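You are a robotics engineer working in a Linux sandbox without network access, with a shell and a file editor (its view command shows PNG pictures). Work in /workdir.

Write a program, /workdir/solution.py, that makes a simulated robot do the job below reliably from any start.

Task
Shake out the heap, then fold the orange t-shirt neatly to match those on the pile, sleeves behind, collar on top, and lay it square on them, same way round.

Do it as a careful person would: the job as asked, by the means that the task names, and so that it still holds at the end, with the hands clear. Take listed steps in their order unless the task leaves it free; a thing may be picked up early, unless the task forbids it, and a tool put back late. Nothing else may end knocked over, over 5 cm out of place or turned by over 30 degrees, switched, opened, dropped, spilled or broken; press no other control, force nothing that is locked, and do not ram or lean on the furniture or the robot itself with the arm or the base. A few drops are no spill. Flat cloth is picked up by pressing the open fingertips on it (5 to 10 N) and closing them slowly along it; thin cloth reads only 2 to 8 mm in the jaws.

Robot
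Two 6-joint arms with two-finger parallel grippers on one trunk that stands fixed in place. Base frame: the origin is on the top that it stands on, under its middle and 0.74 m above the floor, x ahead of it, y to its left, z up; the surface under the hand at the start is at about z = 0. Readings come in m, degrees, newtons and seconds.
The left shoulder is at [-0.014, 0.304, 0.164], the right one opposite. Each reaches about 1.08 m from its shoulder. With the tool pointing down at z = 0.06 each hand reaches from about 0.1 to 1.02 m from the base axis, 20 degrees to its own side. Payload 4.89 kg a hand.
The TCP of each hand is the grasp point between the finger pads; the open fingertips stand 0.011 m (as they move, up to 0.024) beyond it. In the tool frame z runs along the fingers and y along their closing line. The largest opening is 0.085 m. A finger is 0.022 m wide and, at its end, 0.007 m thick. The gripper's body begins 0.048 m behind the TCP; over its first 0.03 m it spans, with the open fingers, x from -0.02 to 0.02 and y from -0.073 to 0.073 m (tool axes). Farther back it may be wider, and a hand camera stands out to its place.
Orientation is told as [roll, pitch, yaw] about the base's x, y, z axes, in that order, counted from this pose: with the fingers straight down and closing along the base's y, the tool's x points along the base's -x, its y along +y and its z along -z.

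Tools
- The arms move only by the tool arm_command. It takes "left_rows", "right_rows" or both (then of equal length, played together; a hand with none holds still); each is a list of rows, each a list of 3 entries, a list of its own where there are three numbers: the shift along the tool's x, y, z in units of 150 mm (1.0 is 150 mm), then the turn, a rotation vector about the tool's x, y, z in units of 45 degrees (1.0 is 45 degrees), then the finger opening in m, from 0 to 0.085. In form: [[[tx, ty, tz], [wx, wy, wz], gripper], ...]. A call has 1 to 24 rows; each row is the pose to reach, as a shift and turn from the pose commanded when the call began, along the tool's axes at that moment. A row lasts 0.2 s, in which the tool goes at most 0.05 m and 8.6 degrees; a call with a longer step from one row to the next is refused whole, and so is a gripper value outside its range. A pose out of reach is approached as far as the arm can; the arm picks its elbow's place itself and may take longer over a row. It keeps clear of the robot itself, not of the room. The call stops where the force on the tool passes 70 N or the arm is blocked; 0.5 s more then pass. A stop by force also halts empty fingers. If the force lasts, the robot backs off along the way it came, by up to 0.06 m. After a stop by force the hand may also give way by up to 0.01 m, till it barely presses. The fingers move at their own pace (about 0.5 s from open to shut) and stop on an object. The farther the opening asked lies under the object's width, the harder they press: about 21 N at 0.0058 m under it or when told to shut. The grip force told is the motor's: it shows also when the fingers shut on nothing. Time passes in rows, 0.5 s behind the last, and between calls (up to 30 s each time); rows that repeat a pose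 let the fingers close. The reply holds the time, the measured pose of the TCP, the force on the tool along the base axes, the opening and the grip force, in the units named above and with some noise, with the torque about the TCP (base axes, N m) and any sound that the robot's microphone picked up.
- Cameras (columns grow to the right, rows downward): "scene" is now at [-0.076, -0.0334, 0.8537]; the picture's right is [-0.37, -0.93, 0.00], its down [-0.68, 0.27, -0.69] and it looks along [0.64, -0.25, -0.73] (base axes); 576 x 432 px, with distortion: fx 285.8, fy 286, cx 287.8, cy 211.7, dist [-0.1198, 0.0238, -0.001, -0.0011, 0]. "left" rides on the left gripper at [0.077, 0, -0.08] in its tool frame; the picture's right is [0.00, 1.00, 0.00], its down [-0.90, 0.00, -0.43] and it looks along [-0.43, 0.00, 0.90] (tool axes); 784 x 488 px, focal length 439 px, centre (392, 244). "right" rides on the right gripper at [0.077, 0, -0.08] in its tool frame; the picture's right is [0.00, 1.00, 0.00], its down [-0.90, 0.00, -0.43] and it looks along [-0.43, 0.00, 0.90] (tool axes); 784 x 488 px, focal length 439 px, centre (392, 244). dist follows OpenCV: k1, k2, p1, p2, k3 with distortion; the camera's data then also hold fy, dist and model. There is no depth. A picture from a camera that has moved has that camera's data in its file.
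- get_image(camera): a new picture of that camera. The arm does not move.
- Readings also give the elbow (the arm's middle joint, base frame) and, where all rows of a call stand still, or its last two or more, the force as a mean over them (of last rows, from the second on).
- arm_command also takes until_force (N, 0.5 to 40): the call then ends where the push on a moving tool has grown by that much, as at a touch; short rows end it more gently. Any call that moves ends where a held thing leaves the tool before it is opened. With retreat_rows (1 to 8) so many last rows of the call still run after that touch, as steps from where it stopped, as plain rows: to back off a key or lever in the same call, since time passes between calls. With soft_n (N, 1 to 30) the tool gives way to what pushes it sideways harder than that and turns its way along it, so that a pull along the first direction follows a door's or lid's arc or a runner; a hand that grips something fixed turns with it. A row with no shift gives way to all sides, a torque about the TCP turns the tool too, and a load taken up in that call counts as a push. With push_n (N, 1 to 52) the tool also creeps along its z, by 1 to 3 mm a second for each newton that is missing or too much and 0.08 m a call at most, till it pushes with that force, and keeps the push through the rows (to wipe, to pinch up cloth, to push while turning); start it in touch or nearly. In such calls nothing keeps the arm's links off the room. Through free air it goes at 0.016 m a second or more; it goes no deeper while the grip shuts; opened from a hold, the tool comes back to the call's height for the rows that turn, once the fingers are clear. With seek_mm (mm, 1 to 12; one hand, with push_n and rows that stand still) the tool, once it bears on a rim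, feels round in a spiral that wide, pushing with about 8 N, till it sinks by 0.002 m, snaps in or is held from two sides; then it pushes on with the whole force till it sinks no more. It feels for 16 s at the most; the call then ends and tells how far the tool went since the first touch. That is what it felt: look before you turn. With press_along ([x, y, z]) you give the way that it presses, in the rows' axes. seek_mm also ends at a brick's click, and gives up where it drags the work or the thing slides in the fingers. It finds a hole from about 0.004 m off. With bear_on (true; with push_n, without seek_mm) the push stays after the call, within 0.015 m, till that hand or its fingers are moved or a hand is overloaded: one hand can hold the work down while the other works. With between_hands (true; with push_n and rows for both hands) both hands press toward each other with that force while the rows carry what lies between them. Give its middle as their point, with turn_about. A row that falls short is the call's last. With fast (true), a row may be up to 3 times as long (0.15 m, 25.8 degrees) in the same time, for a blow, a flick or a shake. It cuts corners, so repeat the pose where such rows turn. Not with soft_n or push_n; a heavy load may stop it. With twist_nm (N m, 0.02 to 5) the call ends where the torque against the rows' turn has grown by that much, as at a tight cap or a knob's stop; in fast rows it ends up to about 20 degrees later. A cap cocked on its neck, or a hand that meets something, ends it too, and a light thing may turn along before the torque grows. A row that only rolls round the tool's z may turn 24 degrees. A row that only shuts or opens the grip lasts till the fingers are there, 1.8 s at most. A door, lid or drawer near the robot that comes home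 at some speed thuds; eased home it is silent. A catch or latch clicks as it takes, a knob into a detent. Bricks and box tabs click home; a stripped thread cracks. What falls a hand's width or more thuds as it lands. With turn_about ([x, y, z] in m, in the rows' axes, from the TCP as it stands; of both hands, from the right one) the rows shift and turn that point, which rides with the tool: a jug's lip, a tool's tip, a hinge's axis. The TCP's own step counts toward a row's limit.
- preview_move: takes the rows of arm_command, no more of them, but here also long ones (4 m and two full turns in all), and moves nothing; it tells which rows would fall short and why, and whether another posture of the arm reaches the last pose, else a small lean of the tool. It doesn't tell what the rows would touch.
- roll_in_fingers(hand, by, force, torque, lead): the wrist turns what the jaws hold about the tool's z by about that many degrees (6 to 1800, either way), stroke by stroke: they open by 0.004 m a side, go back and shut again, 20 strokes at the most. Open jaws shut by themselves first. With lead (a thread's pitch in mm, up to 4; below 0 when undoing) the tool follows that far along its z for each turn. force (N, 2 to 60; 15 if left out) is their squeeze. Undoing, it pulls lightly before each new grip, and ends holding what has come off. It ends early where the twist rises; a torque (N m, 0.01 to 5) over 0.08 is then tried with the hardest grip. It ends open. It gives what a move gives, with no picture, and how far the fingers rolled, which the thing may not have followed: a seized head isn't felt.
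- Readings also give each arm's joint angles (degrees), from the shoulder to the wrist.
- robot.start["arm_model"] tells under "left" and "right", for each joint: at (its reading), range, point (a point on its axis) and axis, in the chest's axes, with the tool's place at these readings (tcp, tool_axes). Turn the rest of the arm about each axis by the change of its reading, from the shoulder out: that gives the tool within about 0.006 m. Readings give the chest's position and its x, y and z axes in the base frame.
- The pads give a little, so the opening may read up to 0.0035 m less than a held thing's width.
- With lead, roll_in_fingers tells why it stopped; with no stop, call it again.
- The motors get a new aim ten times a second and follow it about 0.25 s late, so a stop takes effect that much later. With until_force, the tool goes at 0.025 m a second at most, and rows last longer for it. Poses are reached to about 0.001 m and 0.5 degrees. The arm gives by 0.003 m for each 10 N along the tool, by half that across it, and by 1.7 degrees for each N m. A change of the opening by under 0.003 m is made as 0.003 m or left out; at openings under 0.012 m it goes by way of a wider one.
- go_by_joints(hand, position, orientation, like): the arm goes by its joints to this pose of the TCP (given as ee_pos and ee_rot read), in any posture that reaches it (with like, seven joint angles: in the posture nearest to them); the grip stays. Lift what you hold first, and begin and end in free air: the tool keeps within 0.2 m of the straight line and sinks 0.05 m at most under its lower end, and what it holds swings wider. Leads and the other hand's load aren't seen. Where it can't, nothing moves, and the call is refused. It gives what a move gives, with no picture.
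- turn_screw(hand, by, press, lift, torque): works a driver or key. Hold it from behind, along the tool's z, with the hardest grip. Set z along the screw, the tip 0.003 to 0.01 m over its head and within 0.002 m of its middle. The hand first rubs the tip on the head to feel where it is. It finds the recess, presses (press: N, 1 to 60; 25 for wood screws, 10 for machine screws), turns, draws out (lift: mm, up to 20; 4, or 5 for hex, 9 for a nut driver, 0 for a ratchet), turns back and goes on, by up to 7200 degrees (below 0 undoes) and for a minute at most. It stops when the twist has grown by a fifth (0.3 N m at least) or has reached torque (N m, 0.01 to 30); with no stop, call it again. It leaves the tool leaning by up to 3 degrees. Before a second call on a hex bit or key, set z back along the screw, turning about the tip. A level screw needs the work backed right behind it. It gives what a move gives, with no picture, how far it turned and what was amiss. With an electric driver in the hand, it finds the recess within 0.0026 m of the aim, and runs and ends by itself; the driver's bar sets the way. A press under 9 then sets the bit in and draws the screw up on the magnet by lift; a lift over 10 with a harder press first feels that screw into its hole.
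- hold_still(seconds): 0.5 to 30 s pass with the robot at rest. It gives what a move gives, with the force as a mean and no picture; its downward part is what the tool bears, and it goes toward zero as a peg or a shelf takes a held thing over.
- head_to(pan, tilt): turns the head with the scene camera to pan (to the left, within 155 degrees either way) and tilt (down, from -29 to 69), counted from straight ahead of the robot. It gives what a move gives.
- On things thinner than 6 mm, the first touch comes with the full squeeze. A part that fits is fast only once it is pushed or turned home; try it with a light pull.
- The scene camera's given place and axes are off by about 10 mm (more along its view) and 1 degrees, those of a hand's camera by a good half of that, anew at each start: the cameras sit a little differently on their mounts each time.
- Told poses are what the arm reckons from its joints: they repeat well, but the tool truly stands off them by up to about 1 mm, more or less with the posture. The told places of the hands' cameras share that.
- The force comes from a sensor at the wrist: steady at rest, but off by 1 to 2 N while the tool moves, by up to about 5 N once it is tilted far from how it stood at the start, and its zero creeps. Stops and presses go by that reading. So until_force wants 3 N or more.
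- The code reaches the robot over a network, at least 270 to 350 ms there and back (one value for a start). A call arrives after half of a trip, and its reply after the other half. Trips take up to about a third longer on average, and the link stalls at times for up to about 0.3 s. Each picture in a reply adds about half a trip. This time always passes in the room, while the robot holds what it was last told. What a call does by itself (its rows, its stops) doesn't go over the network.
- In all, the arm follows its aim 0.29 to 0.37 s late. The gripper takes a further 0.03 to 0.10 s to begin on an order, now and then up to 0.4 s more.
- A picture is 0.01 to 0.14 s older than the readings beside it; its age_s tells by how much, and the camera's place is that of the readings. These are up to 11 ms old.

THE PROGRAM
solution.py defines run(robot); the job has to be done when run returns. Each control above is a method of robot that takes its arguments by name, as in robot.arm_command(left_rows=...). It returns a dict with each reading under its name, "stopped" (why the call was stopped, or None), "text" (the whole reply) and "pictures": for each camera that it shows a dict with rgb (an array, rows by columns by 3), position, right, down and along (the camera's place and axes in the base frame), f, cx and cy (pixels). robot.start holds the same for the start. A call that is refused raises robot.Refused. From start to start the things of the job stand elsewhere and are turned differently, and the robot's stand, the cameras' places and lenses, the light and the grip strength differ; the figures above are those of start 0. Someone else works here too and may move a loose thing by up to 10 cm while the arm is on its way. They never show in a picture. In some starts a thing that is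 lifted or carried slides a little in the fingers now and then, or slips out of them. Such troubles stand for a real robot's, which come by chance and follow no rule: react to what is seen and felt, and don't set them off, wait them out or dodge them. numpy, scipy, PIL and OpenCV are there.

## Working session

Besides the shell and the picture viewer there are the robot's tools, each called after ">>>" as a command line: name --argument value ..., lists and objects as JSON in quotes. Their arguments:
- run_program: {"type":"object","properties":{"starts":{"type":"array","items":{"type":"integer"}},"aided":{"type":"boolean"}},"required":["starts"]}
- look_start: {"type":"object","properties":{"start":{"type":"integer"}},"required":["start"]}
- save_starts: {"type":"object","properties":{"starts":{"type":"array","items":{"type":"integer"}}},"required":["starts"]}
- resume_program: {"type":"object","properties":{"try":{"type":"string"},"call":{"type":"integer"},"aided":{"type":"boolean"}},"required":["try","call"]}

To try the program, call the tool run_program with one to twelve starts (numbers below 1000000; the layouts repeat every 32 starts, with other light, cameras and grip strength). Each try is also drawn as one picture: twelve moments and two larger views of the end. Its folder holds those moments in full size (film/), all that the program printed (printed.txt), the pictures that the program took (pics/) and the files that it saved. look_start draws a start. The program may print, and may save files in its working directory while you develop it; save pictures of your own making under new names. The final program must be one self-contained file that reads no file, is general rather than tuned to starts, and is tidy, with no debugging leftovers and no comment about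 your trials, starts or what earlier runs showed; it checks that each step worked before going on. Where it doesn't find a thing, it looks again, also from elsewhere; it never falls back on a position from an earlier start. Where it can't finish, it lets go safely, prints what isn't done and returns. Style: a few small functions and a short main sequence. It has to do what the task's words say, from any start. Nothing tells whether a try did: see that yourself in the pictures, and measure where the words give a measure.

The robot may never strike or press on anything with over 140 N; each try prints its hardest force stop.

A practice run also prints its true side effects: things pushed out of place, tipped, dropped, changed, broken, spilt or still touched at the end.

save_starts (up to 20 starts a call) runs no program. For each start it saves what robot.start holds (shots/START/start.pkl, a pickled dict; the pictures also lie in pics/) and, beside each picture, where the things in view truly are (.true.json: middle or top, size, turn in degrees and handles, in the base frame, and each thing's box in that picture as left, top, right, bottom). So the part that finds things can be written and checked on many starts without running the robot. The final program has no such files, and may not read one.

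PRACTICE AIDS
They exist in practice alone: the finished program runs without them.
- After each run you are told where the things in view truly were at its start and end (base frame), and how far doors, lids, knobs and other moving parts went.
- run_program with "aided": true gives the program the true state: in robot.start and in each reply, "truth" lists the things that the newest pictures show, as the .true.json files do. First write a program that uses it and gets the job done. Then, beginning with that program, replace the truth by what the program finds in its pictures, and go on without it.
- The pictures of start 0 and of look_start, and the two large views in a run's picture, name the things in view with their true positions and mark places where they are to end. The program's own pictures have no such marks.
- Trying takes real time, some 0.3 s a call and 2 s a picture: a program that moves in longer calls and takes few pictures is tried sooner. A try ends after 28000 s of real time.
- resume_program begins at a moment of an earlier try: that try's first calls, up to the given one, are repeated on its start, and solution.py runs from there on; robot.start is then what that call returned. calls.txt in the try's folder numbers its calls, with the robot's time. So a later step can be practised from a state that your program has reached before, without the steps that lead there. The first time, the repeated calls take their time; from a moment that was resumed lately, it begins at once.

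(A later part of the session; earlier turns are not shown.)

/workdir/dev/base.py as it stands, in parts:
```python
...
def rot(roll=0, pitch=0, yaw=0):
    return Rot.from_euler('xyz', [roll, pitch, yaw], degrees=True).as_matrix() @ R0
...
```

```bash
cd /workdir; ls -R runs/004_start0; cat runs/004_start0/printed.txt | cut -c1-260 | head -120; cat runs/004_start0/calls.txt | cut -c1-200
```

```text
runs/004_start0:
calls.txt
film
film.png
pics
printed.txt
solution.py

runs/004_start0/film:
00_0s.png
01_3s.png
02_3s.png
03_9s.png
04_9s.png
05_21s.png
06_21s.png
07_24s.png
08_24s.png
09_27s.png
10_27s.png
11_28s.png

runs/004_start0/pics:
000_left.json
000_left.png
000_right.json
000_right.png
000_scene.json
000_scene.png
002_scene.json
002_scene.png
004_left.json
004_left.png
010_left.json
010_left.png
012_left.json
012_left.png
013_scene.json
013_scene.png
015_left.json
015_left.png
016_scene.json
016_scene.png
/workdir/runs/004_start0 ['.link', 'solution.py', 'printed.txt', 'pics'] True 2
[   3.6    3.0] moved | l [0.4496, -0.0502, 0.5496] [0.0, 0.0, 0.0] F[0.2, -0.1, -0.1] w0.0852 g0.1 r [0.0995, -0.7502, 0.3499] [-0.1, -0.1, -29.8] F[0.1, 0.4, -0.2] w0.0852 g0.0 None
time: 3.0
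left_ee_pos: [0.4496, -0.0502, 0.5496]
left_ee_rot: [0.0, 0.0, 0.0]
left_contact_force: [0.2, -0.1, -0.1]
left_ft_torque: [0.01, 0.02, -0.01]
left_gripper_width: 0.0852
left_gripper_force: 0.1
left_joint angles: [37.7, 26.9, 0.0, 23.7, 50.6, 90.0, 37.7]
left_elbow: [0.2079, 0.2968, 0.5429]
right_ee_pos: [0.0995, -0.7502, 0.3499]
right_ee_rot: [-0.1, -0.1, -29.8]
right_contact_force: [0.1, 0.4, -0.2]
right_ft_torque: [-0.05, 0.03, 0.0]
right_gripper_width: 0.0852
right_gripper_force: 0.0
right_joint angles: [-106.9, -25.9, 0.0, 109.3, 83.5, 90.0, -77.1]
right_elbow: [0.121, -0.2439, 0.546]
left joints allow a turn about the tool's z of: [210.0, -130.0]
right joints allow a turn about the tool's z of: [250.0, -90.0]
chest position: [-0.0001, -0.0, 0.1641]
chest axes: [[1.0, -0.0002, 0.0], [0.0002, 1.0, 0.0], [0.0, 0.0, 1.0]]
head pan, tilt: [-21.7, 46.7]
['stopped', 'text', 'time', 'left_ee_pos', 'left_ee_rot', 'left_contact_force', 'left_ft_torque', 'left_gripper_width', 'left_gripper_force', 'left_joint angles', 'left_elbow', 'right_ee_pos', 'right_ee_rot', 'right_contact_force', 'right_ft_torque', 'right_gr
[   4.9    3.0] img | l [0.4496, -0.0502, 0.5496] [0.0, 0.0, 0.0] F[0.2, -0.1, -0.1] w0.0852 g0.1 r [0.0995, -0.7502, 0.3499] [-0.1, -0.1, -29.8] F[0.1, 0.4, -0.2] w0.0852 g0.0 None
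[   6.6    4.8] moved | l [0.4488, -0.0803, 0.5425] [-0.1, 2.8, 0.1] F[0.6, 0.1, -0.3] w0.0852 g0.1 r [0.0999, -0.7499, 0.3499] [-0.2, 0.0, -29.8] F[0.6, 0.5, -0.1] w0.0852 g0.0 None
[   7.8    4.8] img | l [0.4488, -0.0803, 0.5425] [-0.1, 2.8, 0.1] F[0.6, 0.1, -0.3] w0.0852 g0.1 r [0.0999, -0.7499, 0.3499] [-0.2, 0.0, -29.8] F[0.6, 0.5, -0.1] w0.0852 g0.0 None
[  11.1    8.9] above | l [0.4187, -0.1409, 0.0501] [-0.1, 0.1, -45.1] F[0.9, -0.5, 0.7] w0.04 g0.1 r [0.0997, -0.7501, 0.3498] [-0.2, 0.0, -29.8] F[0.6, 0.3, 0.0] w0.0852 g0.1 None
[  27.5   11.3] touch | l [0.4198, -0.1409, 0.0243] [-0.3, 0.1, -45.1] F[0.6, 0.4, 1.6] w0.0404 g0.2 r [0.0997, -0.7501, 0.3498] [-0.2, 0.0, -29.8] F[0.5, 0.6, -0.1] w0.0852 g0.0 stopped in row 2 (left hand): the force on the tool changed by as much as was ask
time: 11.3
left_ee_pos: [0.4198, -0.1409, 0.0243]
left_ee_rot: [-0.3, 0.1, -45.1]
left_contact_force: [0.6, 0.4, 1.6]
left_ft_torque: [-0.09, 0.09, 0.0]
left_gripper_width: 0.0404
left_gripper_force: 0.2
left_joint angles: [45.6, 35.4, 0.0, 93.1, 128.4, 89.7, 0.5]
left_elbow: [0.2269, 0.2389, 0.5111]
right_ee_pos: [0.0997, -0.7501, 0.3498]
right_ee_rot: [-0.2, 0.0, -29.8]
right_contact_force: [0.5, 0.6, -0.1]
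right_ft_torque: [-0.08, 0.08, 0.0]
right_gripper_width: 0.0852
right_gripper_force: 0.0
right_joint angles: [-106.9, -25.9, 0.0, 109.3, 83.6, 90.0, -77.1]
right_elbow: [0.121, -0.2439, 0.546]
left joints allow a turn about the tool's z of: [170.0, -170.0]
chest position: [-0.0001, -0.0, 0.1641]
chest axes: [[1.0, 0.0, 0.0], [0.0, 1.0, 0.0], [0.0, 0.0, 1.0]]
head pan, tilt: [-21.7, 46.7]
stopped in row 2 (left hand): the force on the tool changed by as much as was asked; the commanded pose now lies on the row's line, as far along as the tool got
[ 112.9   20.8] pinch | l [0.4197, -0.1416, 0.026] [-0.4, -0.1, -45.0] F[-1.2, -1.1, 7.2] w0.0036 g4.0 r [0.0997, -0.75, 0.3498] [-0.2, 0.0, -29.8] F[0.5, 0.6, -0.2] w0.0852 g0.1 None
time: 20.8
left_ee_pos: [0.4197, -0.1416, 0.026]
left_ee_rot: [-0.4, -0.1, -45.0]
left_contact_force: [-1.2, -1.1, 7.2]
left_mean force: [-0.88, -1.13, 7.03]
left_ft_torque: [-0.1, 0.08, -0.02]
left_gripper_width: 0.0036
left_gripper_force: 4.0
left_joint angles: [45.6, 35.3, 0.0, 93.1, 128.5, 89.6, 0.6]
left_elbow: [0.227, 0.24, 0.5109]
right_ee_pos: [0.0997, -0.75, 0.3498]
right_ee_rot: [-0.2, 0.0, -29.8]
right_contact_force: [0.5, 0.6, -0.2]
right_mean force: [0.46, 0.45, -0.01]
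right_ft_torque: [-0.08, 0.07, 0.0]
right_gripper_width: 0.0852
right_gripper_force: 0.1
right_joint angles: [-106.9, -25.9, 0.0, 109.3, 83.6, 90.0, -77.1]
right_elbow: [0.121, -0.2439, 0.546]
left joints allow a turn about the tool's z of: [170.0, -170.0]
chest position: [-0.0001, -0.0, 0.1641]
chest axes: [[1.0, 0.0, 0.0001], [0.0, 1.0, 0.0], [-0.0001, 0.0, 1.0]]
head pan, tilt: [-21.7, 46.7]
[ 132.0   22.8] lift | l [0.4192, -0.1407, 0.1211] [-0.2, 0.1, -45.0] F[1.2, -0.8, -1.1] w0.0036 g3.3 r [0.0998, -0.75, 0.3497] [-0.2, 0.0, -29.8] F[0.2, 0.6, 0.1] w0.0852 g0.0 None
[ 157.6   26.5] lift | l [0.4431, -0.1475, 0.507] [-0.2, -0.2, -45.0] F[1.1, 0.0, -0.9] w0.0032 g2.2 r [0.0999, -0.75, 0.3497] [-0.2, 0.0, -29.7] F[0.4, 0.5, -0.2] w0.0852 g0.2 None
time: 26.5
left_ee_pos: [0.4431, -0.1475, 0.507]
left_ee_rot: [-0.2, -0.2, -45.0]
left_contact_force: [1.1, 0.0, -0.9]
left_ft_torque: [0.01, 0.15, 0.01]
left_gripper_width: 0.0032
left_gripper_force: 2.2
left_joint angles: [44.6, 43.7, 0.0, 1.3, 45.2, 89.8, -0.4]
left_elbow: [0.264, 0.2089, 0.471]
left hand out of reach, approached as far as the arm can: row 9 (row 9: joint 3 at its end (1 is at the shoulder); short by 0.006 m and 0.0 degrees)
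right_ee_pos: [0.0999, -0.75, 0.3497]
right_ee_rot: [-0.2, 0.0, -29.7]
right_contact_force: [0.4, 0.5, -0.2]
right_ft_torque: [-0.08, 0.06, 0.0]
right_gripper_width: 0.0852
right_gripper_force: 0.2
right_joint angles: [-106.9, -26.0, 0.0, 109.3, 83.6, 90.0, -77.1]
right_elbow: [0.121, -0.2439, 0.546]
left joints allow a turn about the tool's z of: [170.0, -170.0]
chest position: [-0.0001, -0.0, 0.1641]
chest axes: [[1.0, 0.0, -0.0001], [0.0, 1.0, 0.0], [0.0001, 0.0, 1.0]]
head pan, tilt: [-21.7, 46.7]
[{'name': 'orange t-shirt', 'centre': [0.455, -0.155, 0.212], 'corners': [[0.553, -0.143, 0.034], [0.438, -0.075, 0.049], [0.372, -0.252, 0.018], [0.44, -0.293, 0.002]], 'top_z': 0.492, 'own_corners': [[0.44, -0.293, 0.002], [0.438, -0.075, 0.049], [0.411, -0.
1 3.0 s arm_command
2 3.3 s get_image
3 4.8 s arm_command
4 5.2 s get_image
5 8.9 s arm_command
6 11.3 s arm_command
7 20.8 s arm_command
8 21.1 s get_image
9 22.8 s arm_command
10 23.1 s get_image
11 23.6 s get_image
12 26.5 s arm_command
13 26.8 s get_image
14 27.3 s get_image
```

View /workdir/runs/004_start0/film.png

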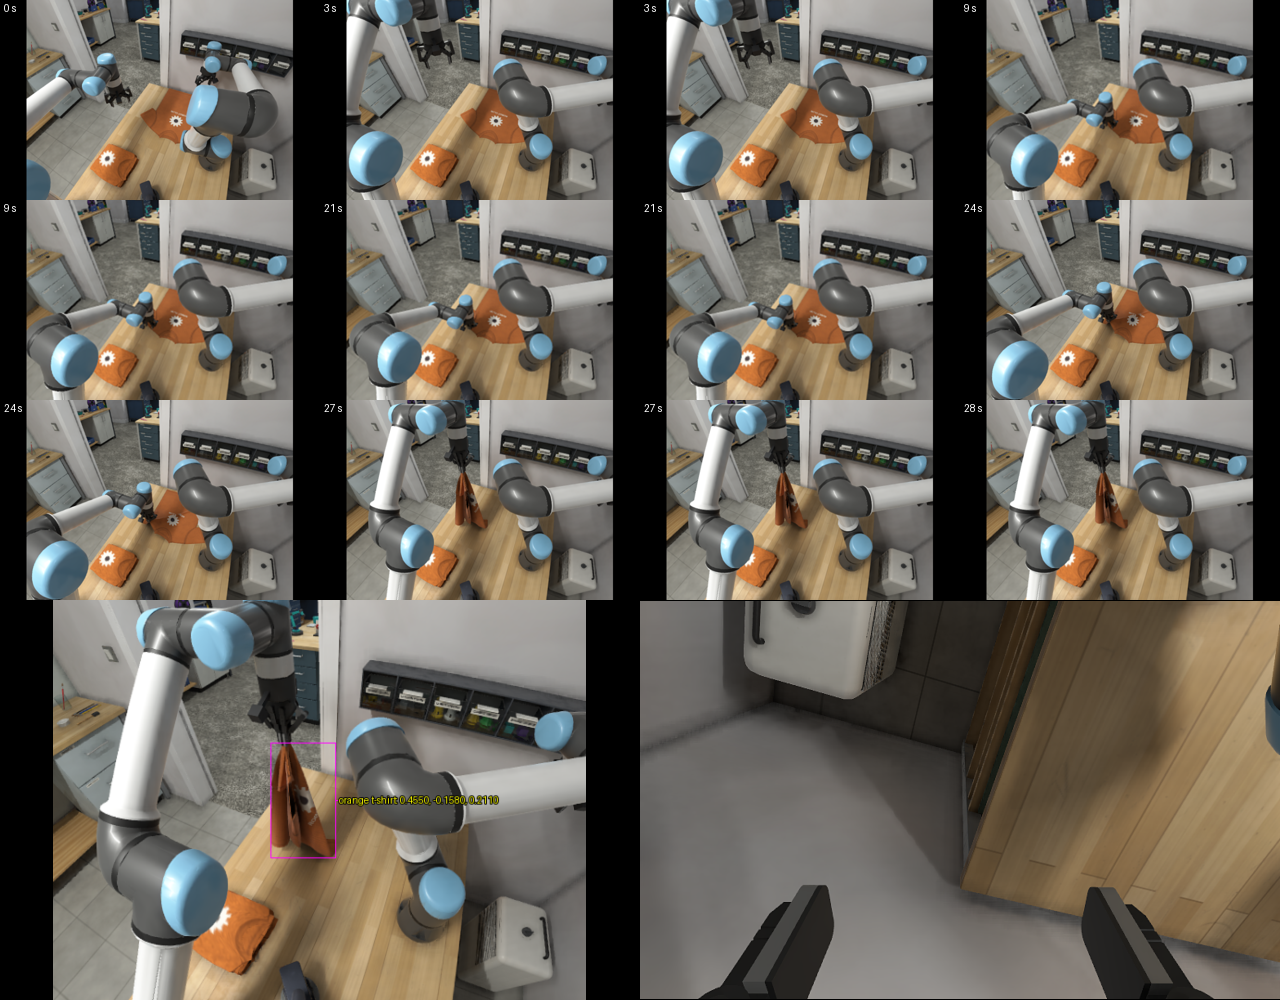

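```bash
cd /workdir; cat > dev/mont.py <<'EOF'
import sys, glob
from PIL import Image, ImageDraw
def mont(files, out, cols=3, w=640):
    ims=[Image.open(f).convert('RGB') for f in files]
    ims=[im.resize((w,int(im.height*w/im.width)),Image.LANCZOS) for im in ims]
    h=max(im.height for im in ims); rows=(len(ims)+cols-1)//cols
    W=Image.new('RGB',(cols*w,rows*h))
    for i,(im,f) in enumerate(zip(ims,files)):
        d=ImageDraw.Draw(im); t='/'.join(f.replace('/pics','').split('/')[-2:]); d.rectangle((0,0,7*len(t),12),fill='black'); d.text((2,0),t,fill='yellow')
        W.paste(im,((i%cols)*w,(i//cols)*h))
    W.save(out,quality=88)
if __name__=='__main__':
    mont(sys.argv[3:], '/tmp/m.jpg', int(sys.argv[1]), int(sys.argv[2]))
EOF
python3 dev/mont.py 2 784 runs/004_start0/pics/{004_left,010_left,012_left,016_scene}.png; python3 -c "import mujoco; print(mujoco.__version__)"
```

```text
3.10.0
```

View /tmp/m.jpg

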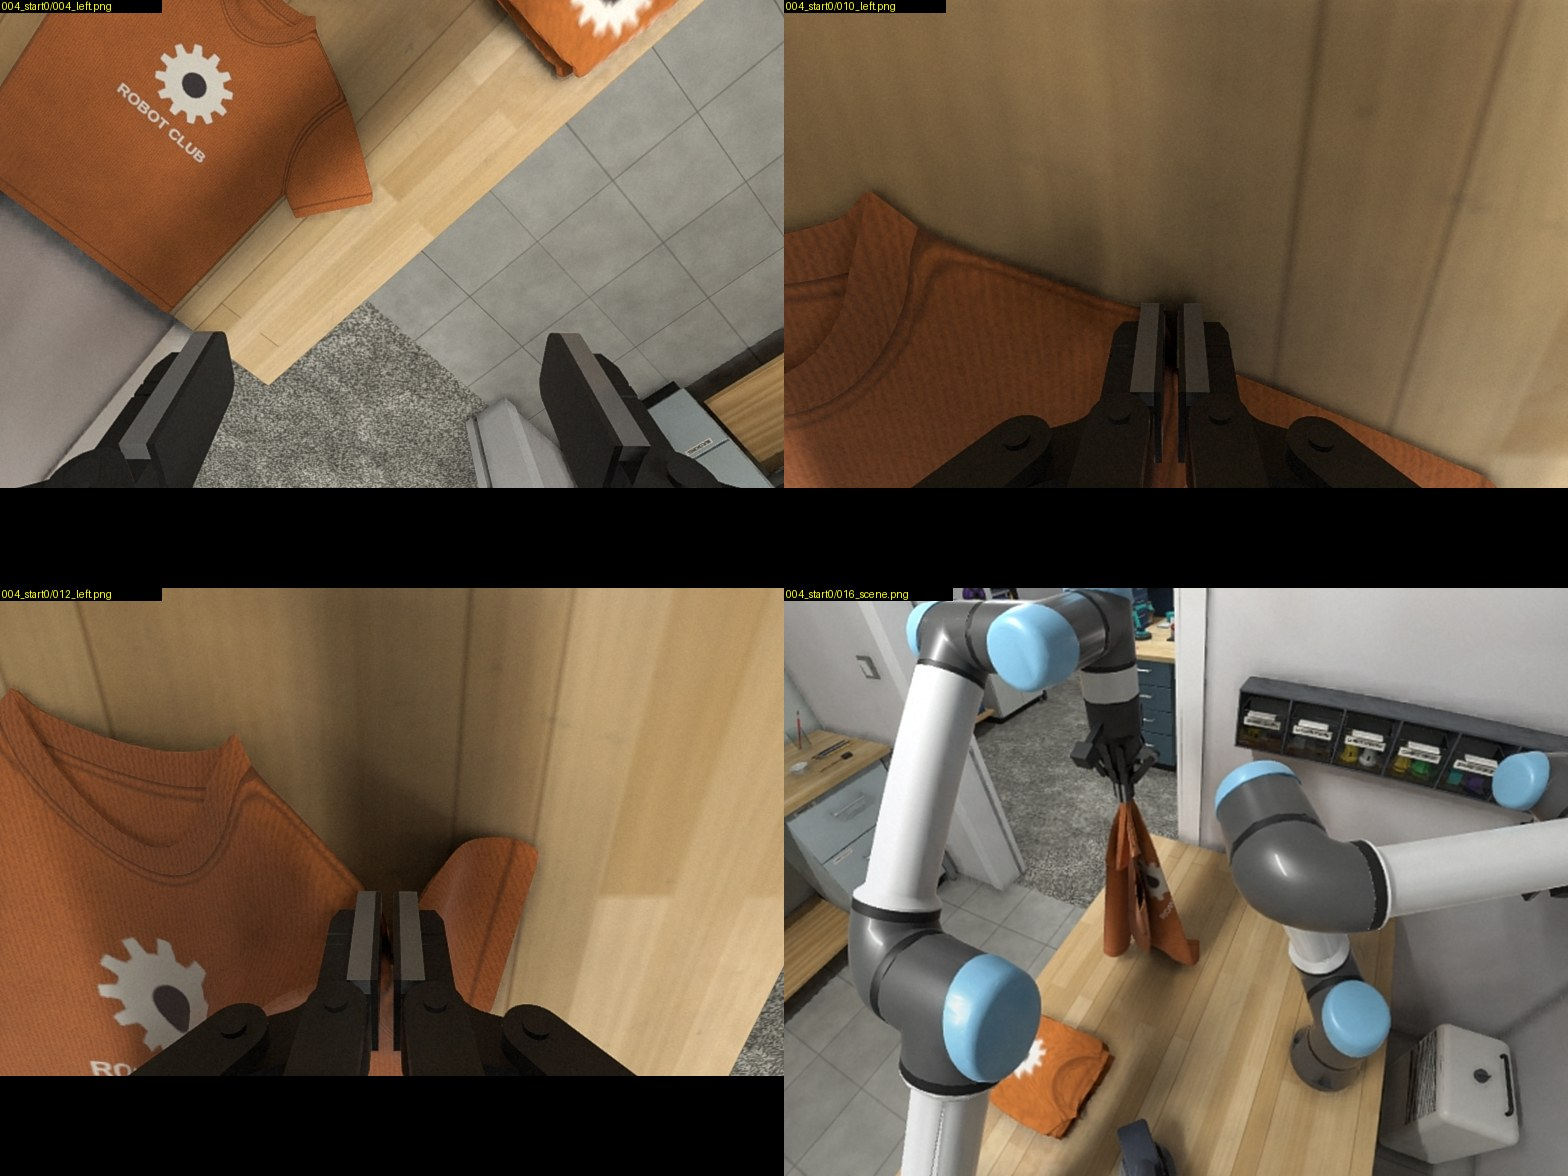

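```bash
cd /workdir; cat > dev/geo.py <<'EOF'
import numpy as np, cv2, json, pickle
from PIL import Image
def loadpic(path):
    c=json.load(open(path[:-4]+'.json')); c={k:(np.array(v) if isinstance(v,list) else v) for k,v in c.items()}
    c['rgb']=np.array(Image.open(path).convert('RGB')); return c
def project(pic,P):
    d=np.asarray(P,float)-pic['position']
    z=d@pic['along']; x=d@pic['right']/z; y=d@pic['down']/z
    r2=x*x+y*y
    ok=(z>0.02)&(r2<2.5)
    if 'dist' in pic:
        k1,k2,p1,p2,k3=pic['dist']; s=1+k1*r2+k2*r2**2+k3*r2**3
        x,y=x*s+2*p1*x*y+p2*(r2+2*x*x), y*s+p1*(r2+2*y*y)+2*p2*x*y
    return np.where(ok,pic['f']*x+pic['cx'],-1e4), np.where(ok,pic.get('fy',pic['f'])*y+pic['cy'],-1e4)
def top(pic,x0=-.4,x1=1.0,y0=-1.0,y1=.8,res=.002,z=0.):
    X,Y=np.meshgrid(np.arange(x1,x0,-res),np.arange(y1,y0,-res),indexing='ij')
    u,v=project(pic,np.stack([X,Y,np.full_like(X,z)],-1))
    im=cv2.remap(pic['rgb'],u.astype('f4'),v.astype('f4'),cv2.INTER_LINEAR)
    return im, (lambda x,y:(int((y1-y)/res),int((x1-x)/res)))
def grid(im,px):
    for x in np.arange(-.4,1.01,.2):
        cv2.line(im,px(x,1),px(x,-1),(0,255,255),1); cv2.putText(im,f'{x:.1f}',(2,px(x,0)[1]),0,.4,(255,0,0))
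    for y in np.arange(-1,1.01,.2):
        cv2.line(im,px(1.2,y),px(-1,y),(0,255,255),1); cv2.putText(im,f'{y:.1f}',(px(0,y)[0],12),0,.4,(255,0,0))
    return im
EOF
python3 - <<'EOF'
import sys; sys.path.insert(0,'dev')
from geo import *
ims=[]
for n in [0,9,19,21,16,26]:
    im,px=top(loadpic(f'shots/{n}/pics/000_scene.png'),res=.0028); grid(im,px)
    for s in (1,-1): cv2.circle(im,px(.06,.42*s),25,(255,0,0),2)
    cv2.putText(im,str(n),(30,40),0,1,(255,0,0),2); ims.append(im)
Image.fromarray(np.vstack([np.hstack(ims[:3]),np.hstack(ims[3:])])).save('/tmp/m.jpg',quality=88)
EOF
```

```text
(no output)
```

View /tmp/m.jpg

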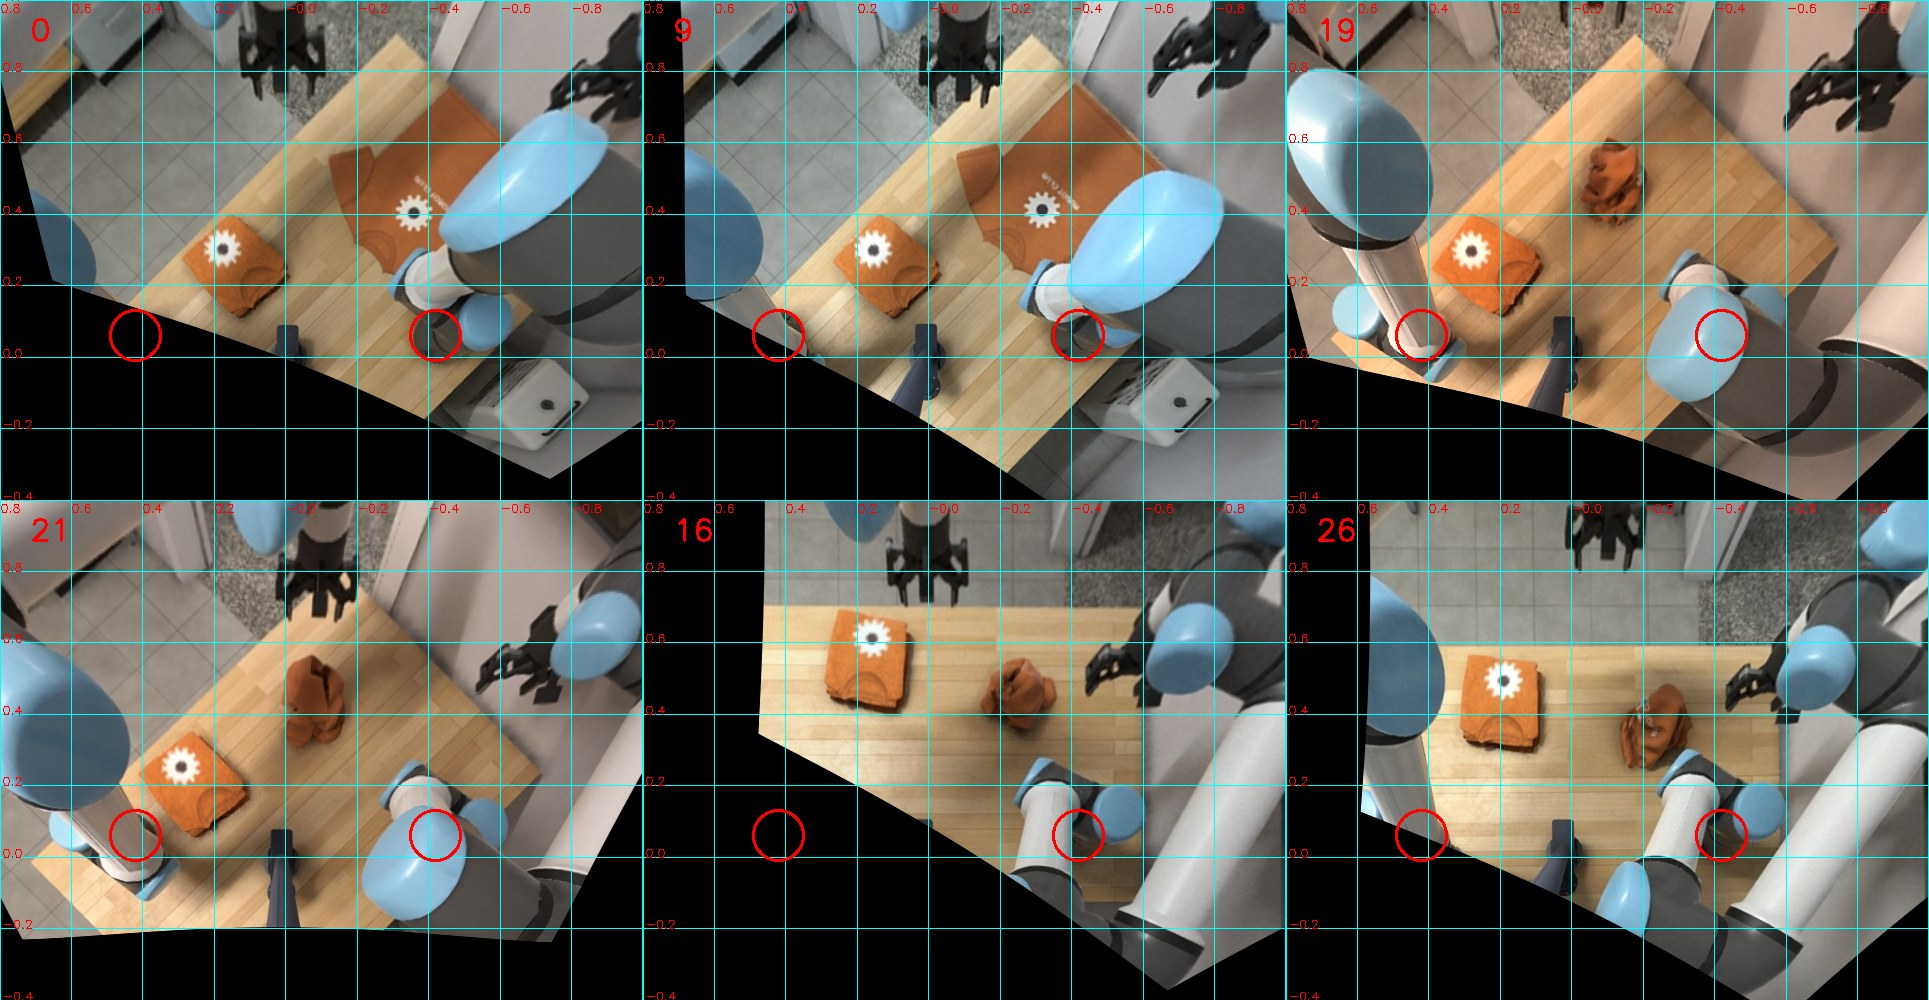

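```bash
cd /workdir; python3 - <<'EOF'
import sys; sys.path.insert(0,'dev')
from geo import *
def shirtview(path, tr, res=.0008):
    pic=loadpic(path)
    c=np.array(tr['own_corners']); hem=(c[0]+c[1])/2; up=np.array(tr['neck'])-hem; up[2]=0; up/=np.linalg.norm(up); rt=np.array([up[1],-up[0],0])
    V,U=np.meshgrid(np.arange(.55,-.05,-res),np.arange(-.32,.32,res),indexing='ij')
    P=hem+V[...,None]*up+U[...,None]*rt
    u,v=project(pic,P); im=cv2.remap(pic['rgb'],u.astype('f4'),v.astype('f4'),cv2.INTER_CUBIC)
    px=lambda a,b:(int((a+.32)/res),int((.55-b)/res))
    for a in np.arange(-.3,.31,.05): cv2.line(im,px(a,1),px(a,-1),(0,255,255),1); cv2.putText(im,f'{a:.2f}',(px(a,0)[0],12),0,.4,(255,255,255))
    for b in np.arange(0,.55,.05): cv2.line(im,px(1,b),px(-1,b),(0,255,255),1); cv2.putText(im,f'{b:.2f}',(2,px(0,b)[1]),0,.4,(255,255,255))
    print([(round((p-hem)@rt,3),round((p-hem)@up,3)) for p in list(c)+[np.array(tr['neck']),np.array(tr['centre'])]])
    return im
tr=lambda n: json.load(open(f'shots/{n}/pics/000_scene.true.json'))['things'][0]
a=shirtview('runs/004_start0/pics/004_left.png',tr(0)); b=shirtview('shots/4/pics/000_scene.png',tr(4))
Image.fromarray(np.hstack([a,b])).save('/tmp/m.jpg',quality=90)
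ims=[]
for p in ['shots/0/pics/000_scene.png','shots/9/pics/000_scene.png','shots/26/pics/000_scene.png']:
    im,px=top(loadpic(p),x0=-1,x1=1.6,y0=-1.6,y1=.8,res=.004,z=-.74); grid(im,px); ims.append(im)
Image.fromarray(np.hstack(ims)).save('/tmp/m2.jpg',quality=90)
EOF
```

```text
[(np.float64(-0.182), np.float64(-0.0)), (np.float64(0.182), np.float64(0.0)), (np.float64(0.275), np.float64(0.386)), (np.float64(-0.275), np.float64(0.387)), (np.float64(0.0), np.float64(0.484)), (np.float64(0.001), np.float64(0.26))]
[(np.float64(-0.182), np.float64(-0.0)), (np.float64(0.182), np.float64(0.0)), (np.float64(0.275), np.float64(0.387)), (np.float64(-0.275), np.float64(0.387)), (np.float64(0.0), np.float64(0.483)), (np.float64(0.001), np.float64(0.26))]
```

View /tmp/m.jpg

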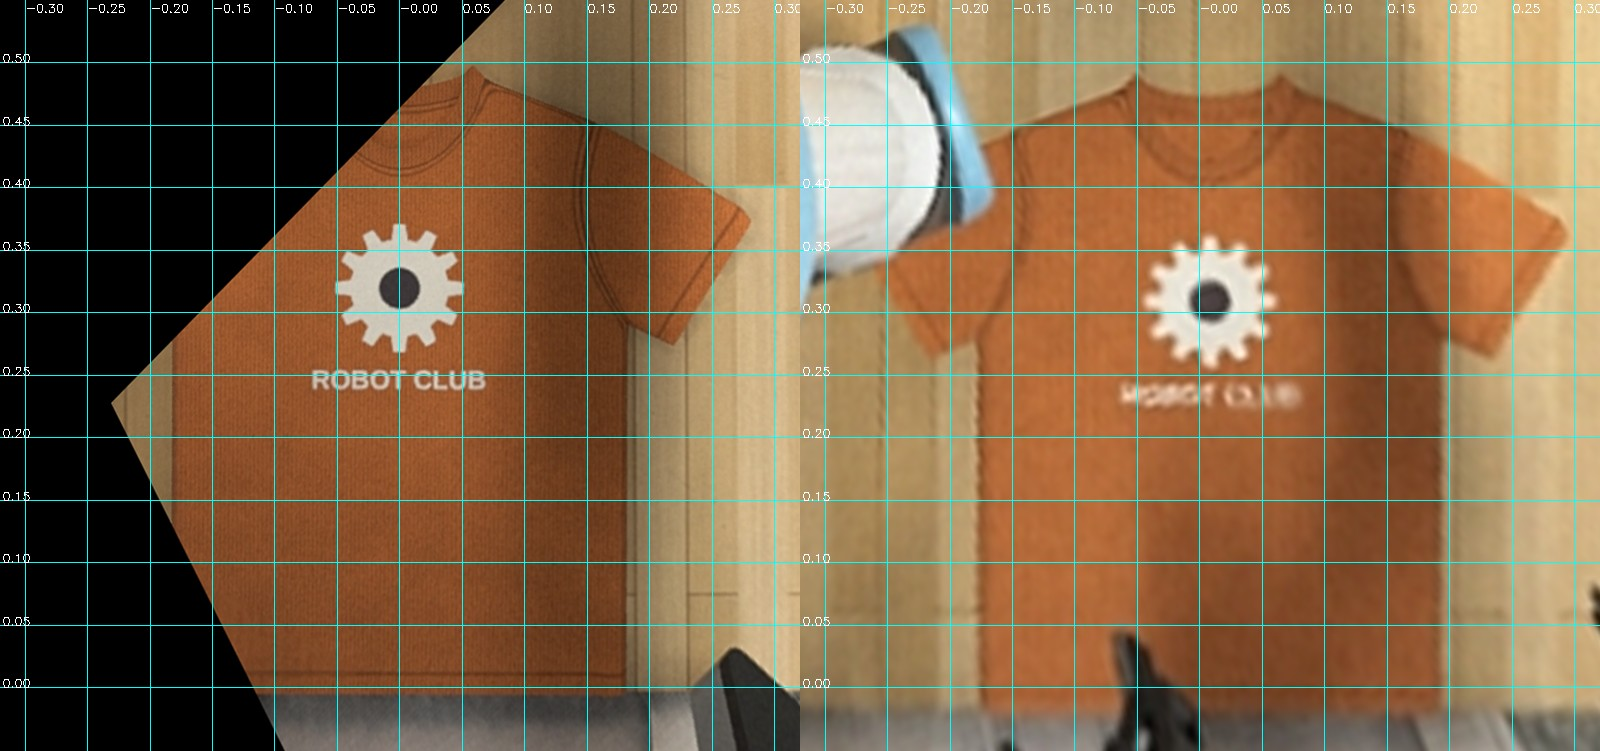

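View /tmp/m2.jpg

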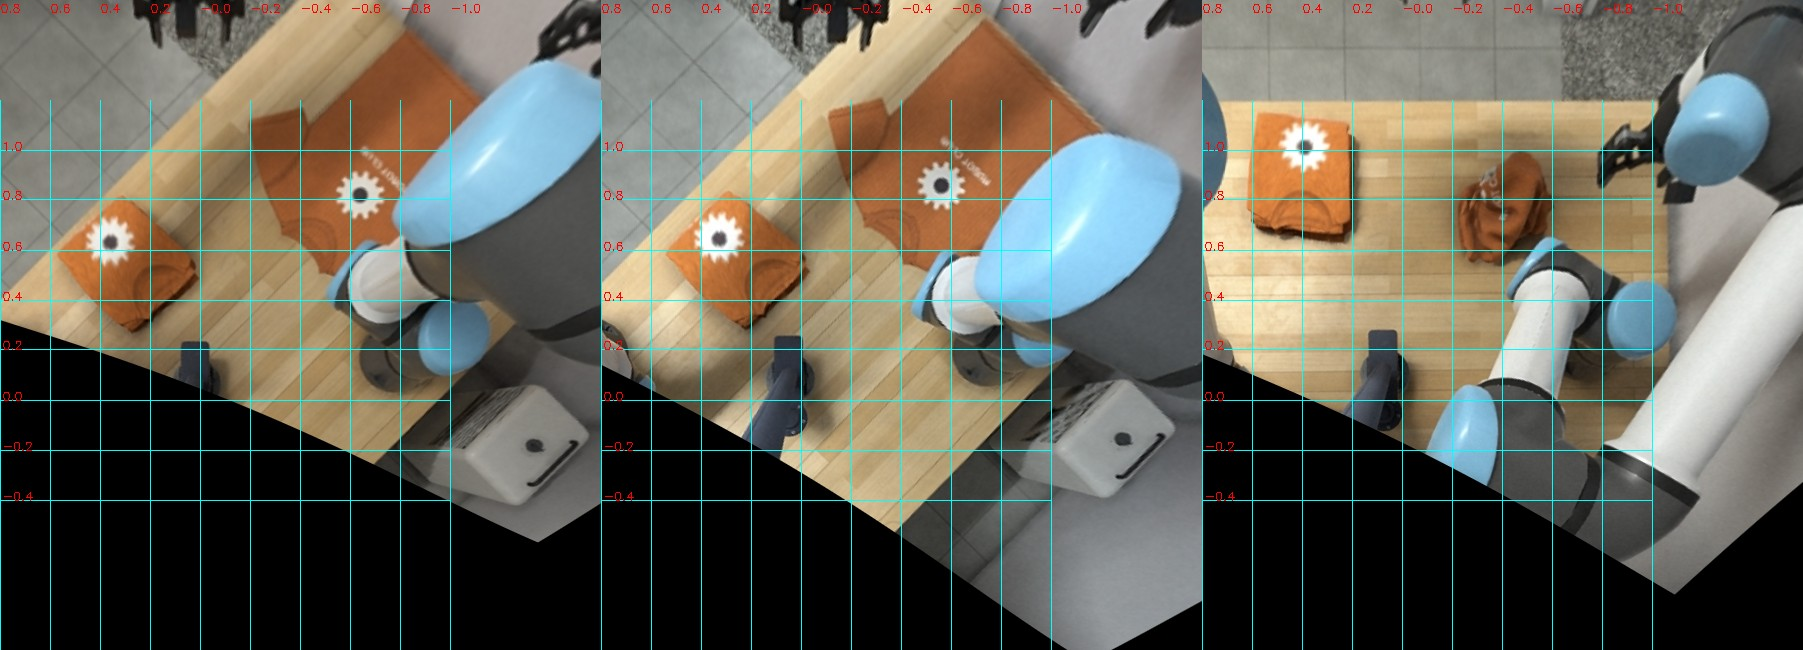

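```bash
cd /workdir; cat > dev/kin.py <<'EOF'
import numpy as np
def ik(hand, p, R):
    """UR-type IK, elbow up; works on right arm, left is mirrored. returns joints (deg) and link points"""
    M = np.diag([1., -1., 1.]) if hand == 'left' else np.eye(3)
    p = M @ np.asarray(p, float); z = M @ R[:, 2]; xt = M @ R[:, 0]
    S = np.array([.06, -.42, .164]); W = p - .142*z - .1*z
    d = W - S; rho = np.hypot(d[0], d[1])
    if rho < .128: return None
    q1 = np.arctan2(d[1], d[0]) - np.arcsin(.127 / rho)
    e = np.array([np.cos(q1), np.sin(q1), 0]); n = np.array([-e[1], e[0], 0])
    a5 = np.cross(z, n)
    s = np.linalg.norm(a5)
    if s < .05: return None
    a5 /= s
    W1 = W - .1 * a5 - .127 * n
    r, h = (W1 - S) @ e, (W1 - S)[2]
    D = np.hypot(r, h)
    if D > .816 or D < .12: return None
    q3 = np.pi - np.arccos((.425**2 + .392**2 - D*D) / (2*.425*.392))
    el = np.arctan2(h, r) + np.arccos((.425**2 + D*D - .392**2) / (2*.425*D))
    q2 = np.pi/2 - el
    q4 = q2 + q3 - np.pi/2 + np.arctan2(a5[2], a5 @ e)
    q5 = np.arccos(np.clip(z@n,-1,1))
    E = S + .425*(np.cos(el)*e + np.sin(el)*np.array([0,0,1]))
    return dict(q=np.degrees([q1,q2,q3,q4,q5]), D=D, elbow=M@E, W1=M@W1, W=M@W, n=M@n)
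EOF
python3 - <<'EOF'
import sys; sys.path.insert(0,'dev')
from geo import *; from kin import *; from base import *
print(ik('right',[0.4466, -0.5598, 0.2595],rot()), '[-39.0, -13.0, 0.0, 114.3, 101.2, 89.9, -38.9]')
print(ik('left',[0.475, -0.0027, 0.2893],rot()),'[32.5, 12.0, 0.0, 85.2, 97.2, 90.0, 32.5]')
R=rot(0,0,-29.8); P=np.array([.1,-.75,.35])
pos=P+R@[.077,0,-.08]; rt=R@[0,1,0]; dn=R@[-.9025,0,-.4306]; al=R@[-.4306,0,.9025]
def back(u,v,z):
    d=al+rt*(u-392)/439+dn*(v-244)/439; return pos+d*(z-pos[2])/d[2]
k=784/640
for u,v in [(775,700),(960,750),(640,750)]: print('floor',back((u-640)*k,(v-600)*k,-.74))
for u,v in [(962,890),(1275,960),(1040,605)]: print('table',back((u-640)*k,(v-600)*k,0))
EOF
```

```text
{'q': array([-37.87527655, -12.6878675 , 114.03423665,  11.34636915,
        90.        ]), 'D': np.float64(0.4456259494753142), 'elbow': array([-0.01368324, -0.36269021,  0.57862196]), 'W1': array([ 0.28969412, -0.59865287,  0.5015    ]), 'W': array([ 0.4466, -0.5598,  0.5015]), 'n': array([0.61394465, 0.78934908, 0.        ])} [-39.0, -13.0, 0.0, 114.3, 101.2, 89.9, -38.9]
{'q': array([33.14668374, 12.16556271, 84.89082361,  7.05638632, 90.        ]), 'D': np.float64(0.6032924106835097), 'elbow': array([0.13498902, 0.37102816, 0.57945566]), 'W1': array([0.46071426, 0.15831217, 0.5313    ]), 'W': array([ 0.475 , -0.0027,  0.5313]), 'n': array([-0.54678434, -0.83727348,  0.        ])} [32.5, 12.0, 0.0, 85.2, 97.2, 90.0, 32.5]
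floor [-0.0809283  -1.32764307 -0.74      ]
floor [ 0.35704553 -0.89721136 -0.74      ]
floor [-0.18289742 -1.8400049  -0.74      ]
table [ 0.34476909 -0.8866949   0.        ]
table [ 0.73761287 -0.50106737  0.        ]
table [ 0.05598854 -0.62740385  0.        ]
```

```bash
cd /workdir; sed -i 's/\.127/.134/g; s/\.128/.135/' dev/kin.py; python3 - <<'EOF'
import sys; sys.path.insert(0,'dev')
from geo import *
pic=loadpic('shots/0/pics/000_scene.png')
def ray(pic,u,v):
    K=np.array([[pic['f'],0,pic['cx']],[0,pic.get('fy',pic['f']),pic['cy']],[0,0,1]])
    x,y=cv2.undistortPoints(np.array([[[u,v]]],float),K,np.array(pic.get('dist',[0]*5),float))[0,0]
    return pic['along']+x*pic['right']+y*pic['down']
n=np.array([.70,-.713,0])
for name,u,v,off in [('top back left',341,66,0),('bottom left',332,113,0),('top front left',335,76,.06),('top front left',335,76,.1),('bottom front',334,115,.1),('top back right',575,105,0),('door',311,10,0),('door',308,190,0)]:
    d=ray(pic,u,v); t=(.89-off-pic['position']@n)/(d@n); p=pic['position']+t*d; print(name,off,p.round(3), 'v', round(.6-(p[0]*.713+p[1]*.7),3))
for k in range(32):
    s=pickle.load(open(f'shots/{k}/start.pkl','rb')); print(k,s['left_ee_pos'],s['right_ee_pos'],s['right_ee_rot'],s['text'].split('\n')[-1])
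# colour stats
ims=[]
for k in [0,3,6,13,16,14]:
    p=loadpic(f'shots/{k}/pics/000_scene.png'); h=cv2.cvtColor(p['rgb'],cv2.COLOR_RGB2HSV_FULL)
    ims.append(np.vstack([cv2.applyColorMap(np.clip(h[...,0].astype(int)*6,0,255).astype('u1'),cv2.COLORMAP_JET),cv2.applyColorMap(h[...,1],cv2.COLORMAP_JET)]))
cv2.imwrite('/tmp/m.jpg',cv2.resize(np.vstack([np.hstack(ims[:3]),np.hstack(ims[3:])]),None,fx=.8,fy=.8))
EOF
```

```text
top back left 0 [ 0.728 -0.534  0.536] v 0.454
bottom left 0 [ 0.737 -0.525  0.37 ] v 0.442
top front left 0.06 [ 0.686 -0.49   0.524] v 0.454
top front left 0.1 [ 0.651 -0.469  0.539] v 0.464
bottom front 0.1 [ 0.643 -0.476  0.417] v 0.475
top back right 0 [ 0.258 -0.995  0.564] v 1.113
door 0 [ 0.805 -0.457  0.685] v 0.346
door 0 [ 0.787 -0.475 -0.025] v 0.371
0 [0.475, -0.0027, 0.2893] [0.4466, -0.5598, 0.2595] [0.1, 0.0, -0.1] head pan, tilt: [-21.7, 46.7]
1 [0.56, -0.0194, 0.3205] [0.4055, -0.5412, 0.3366] [0.0, 0.0, 0.1] head pan, tilt: [-24.0, 56.0]
2 [0.3828, -0.0658, 0.3119] [0.3786, -0.414, 0.3221] [0.0, 0.0, 0.0] head pan, tilt: [-20.6, 57.3]
3 [0.5613, -0.0076, 0.3191] [0.4249, -0.5286, 0.2734] [0.0, 0.0, 0.0] head pan, tilt: [-25.0, 58.5]
4 [0.5518, -0.1021, 0.253] [0.3889, -0.4035, 0.2441] [0.0, 0.0, 0.0] head pan, tilt: [-24.6, 55.1]
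5 [0.561, -0.0106, 0.311] [0.3877, -0.5475, 0.3188] [-0.2, 0.0, 0.3] head pan, tilt: [-29.6, 48.3]
6 [0.3878, -0.0237, 0.3337] [0.4075, -0.4453, 0.2899] [0.0, 0.0, 0.0] head pan, tilt: [-16.6, 55.5]
7 [0.3853, -0.048, 0.3189] [0.323, -0.4588, 0.2718] [0.0, 0.0, 0.1] head pan, tilt: [-21.8, 56.9]
8 [0.4738, -0.0261, 0.2329] [0.348, -0.4403, 0.2544] [0.0, 0.0, 0.2] head pan, tilt: [-22.0, 56.0]
9 [0.4695, -0.0742, 0.2684] [0.4544, -0.4714, 0.3045] [-0.1, 0.0, 0.1] head pan, tilt: [-30.6, 56.3]
10 [0.5512, -0.1022, 0.2509] [0.3739, -0.5664, 0.2856] [0.0, 0.0, 0.0] head pan, tilt: [-25.7, 56.2]
11 [0.4736, -0.0379, 0.2734] [0.306, -0.4701, 0.2355] [0.0, 0.0, 0.1] head pan, tilt: [-34.4, 60.4]
12 [0.4735, -0.0329, 0.2959] [0.3744, -0.4178, 0.3308] [0.0, 0.0, 0.0] head pan, tilt: [-20.9, 53.8]
13 [0.4711, -0.0567, 0.253] [0.3418, -0.4451, 0.2433] [0.0, 0.0, 0.0] head pan, tilt: [-10.2, 53.8]
14 [0.4743, -0.0227, 0.2644] [0.3606, -0.4298, 0.3143] [-0.1, 0.0, 0.0] head pan, tilt: [-17.2, 59.2]
15 [0.4724, -0.0468, 0.2353] [0.4359, -0.4495, 0.3174] [-0.1, -0.1, 0.1] head pan, tilt: [-19.3, 57.1]
16 [0.4742, -0.0267, 0.2479] [0.2857, -0.3788, 0.2685] [-0.1, 0.0, 0.1] head pan, tilt: [-32.0, 47.2]
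17 [0.4716, -0.0537, 0.2676] [0.3563, -0.4336, 0.2551] [0.0, 0.0, 0.0] head pan, tilt: [-37.5, 56.2]
18 [0.5527, -0.0985, 0.2486] [0.3734, -0.419, 0.3037] [0.0, 0.0, 0.0] head pan, tilt: [-19.5, 56.8]
19 [0.5589, -0.0566, 0.3049] [0.3545, -0.4364, 0.3374] [-0.1, -0.1, 0.0] head pan, tilt: [-16.1, 56.1]
20 [0.3846, -0.0564, 0.3404] [0.4569, -0.5378, 0.2622] [0.0, 0.0, 0.0] head pan, tilt: [-17.8, 52.3]
21 [0.4705, -0.0593, 0.2508] [0.3396, -0.4467, 0.2392] [0.0, 0.0, 0.0] head pan, tilt: [-0.2, 58.3]
22 [0.4659, -0.0922, 0.3186] [0.3769, -0.5798, 0.3021] [-0.1, 0.0, 0.0] head pan, tilt: [-21.4, 53.9]
23 [0.4736, -0.0245, 0.2926] [0.326, -0.4564, 0.3289] [0.0, 0.0, 0.1] head pan, tilt: [-29.7, 51.3]
24 [0.5593, -0.0426, 0.3038] [0.3719, -0.4204, 0.2491] [0.0, -0.1, 0.0] head pan, tilt: [-12.4, 53.3]
25 [0.3852, -0.0507, 0.3068] [0.3251, -0.4575, 0.3035] [-0.1, -0.1, 0.1] head pan, tilt: [-14.2, 54.9]
26 [0.5528, -0.0943, 0.2414] [0.2679, -0.3921, 0.2425] [-0.1, 0.1, 0.0] head pan, tilt: [-26.1, 58.4]
27 [0.3832, -0.0635, 0.3223] [0.3575, -0.4323, 0.3179] [0.0, 0.0, 0.0] head pan, tilt: [-14.9, 53.5]
28 [0.467, -0.0837, 0.3103] [0.3798, -0.4122, 0.2975] [0.0, 0.1, 0.1] head pan, tilt: [-8.3, 54.5]
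29 [0.4735, -0.0364, 0.2798] [0.3441, -0.5013, 0.2925] [0.0, -0.1, 0.0] head pan, tilt: [-24.0, 56.0]
30 [0.3851, -0.0487, 0.3191] [0.3825, -0.4109, 0.3199] [0.0, 0.0, 0.0] head pan, tilt: [-13.5, 55.1]
31 [0.472, -0.0519, 0.2465] [0.3699, -0.5054, 0.247] [0.0, 0.0, 0.1] head pan, tilt: [-10.3, 55.1]
```

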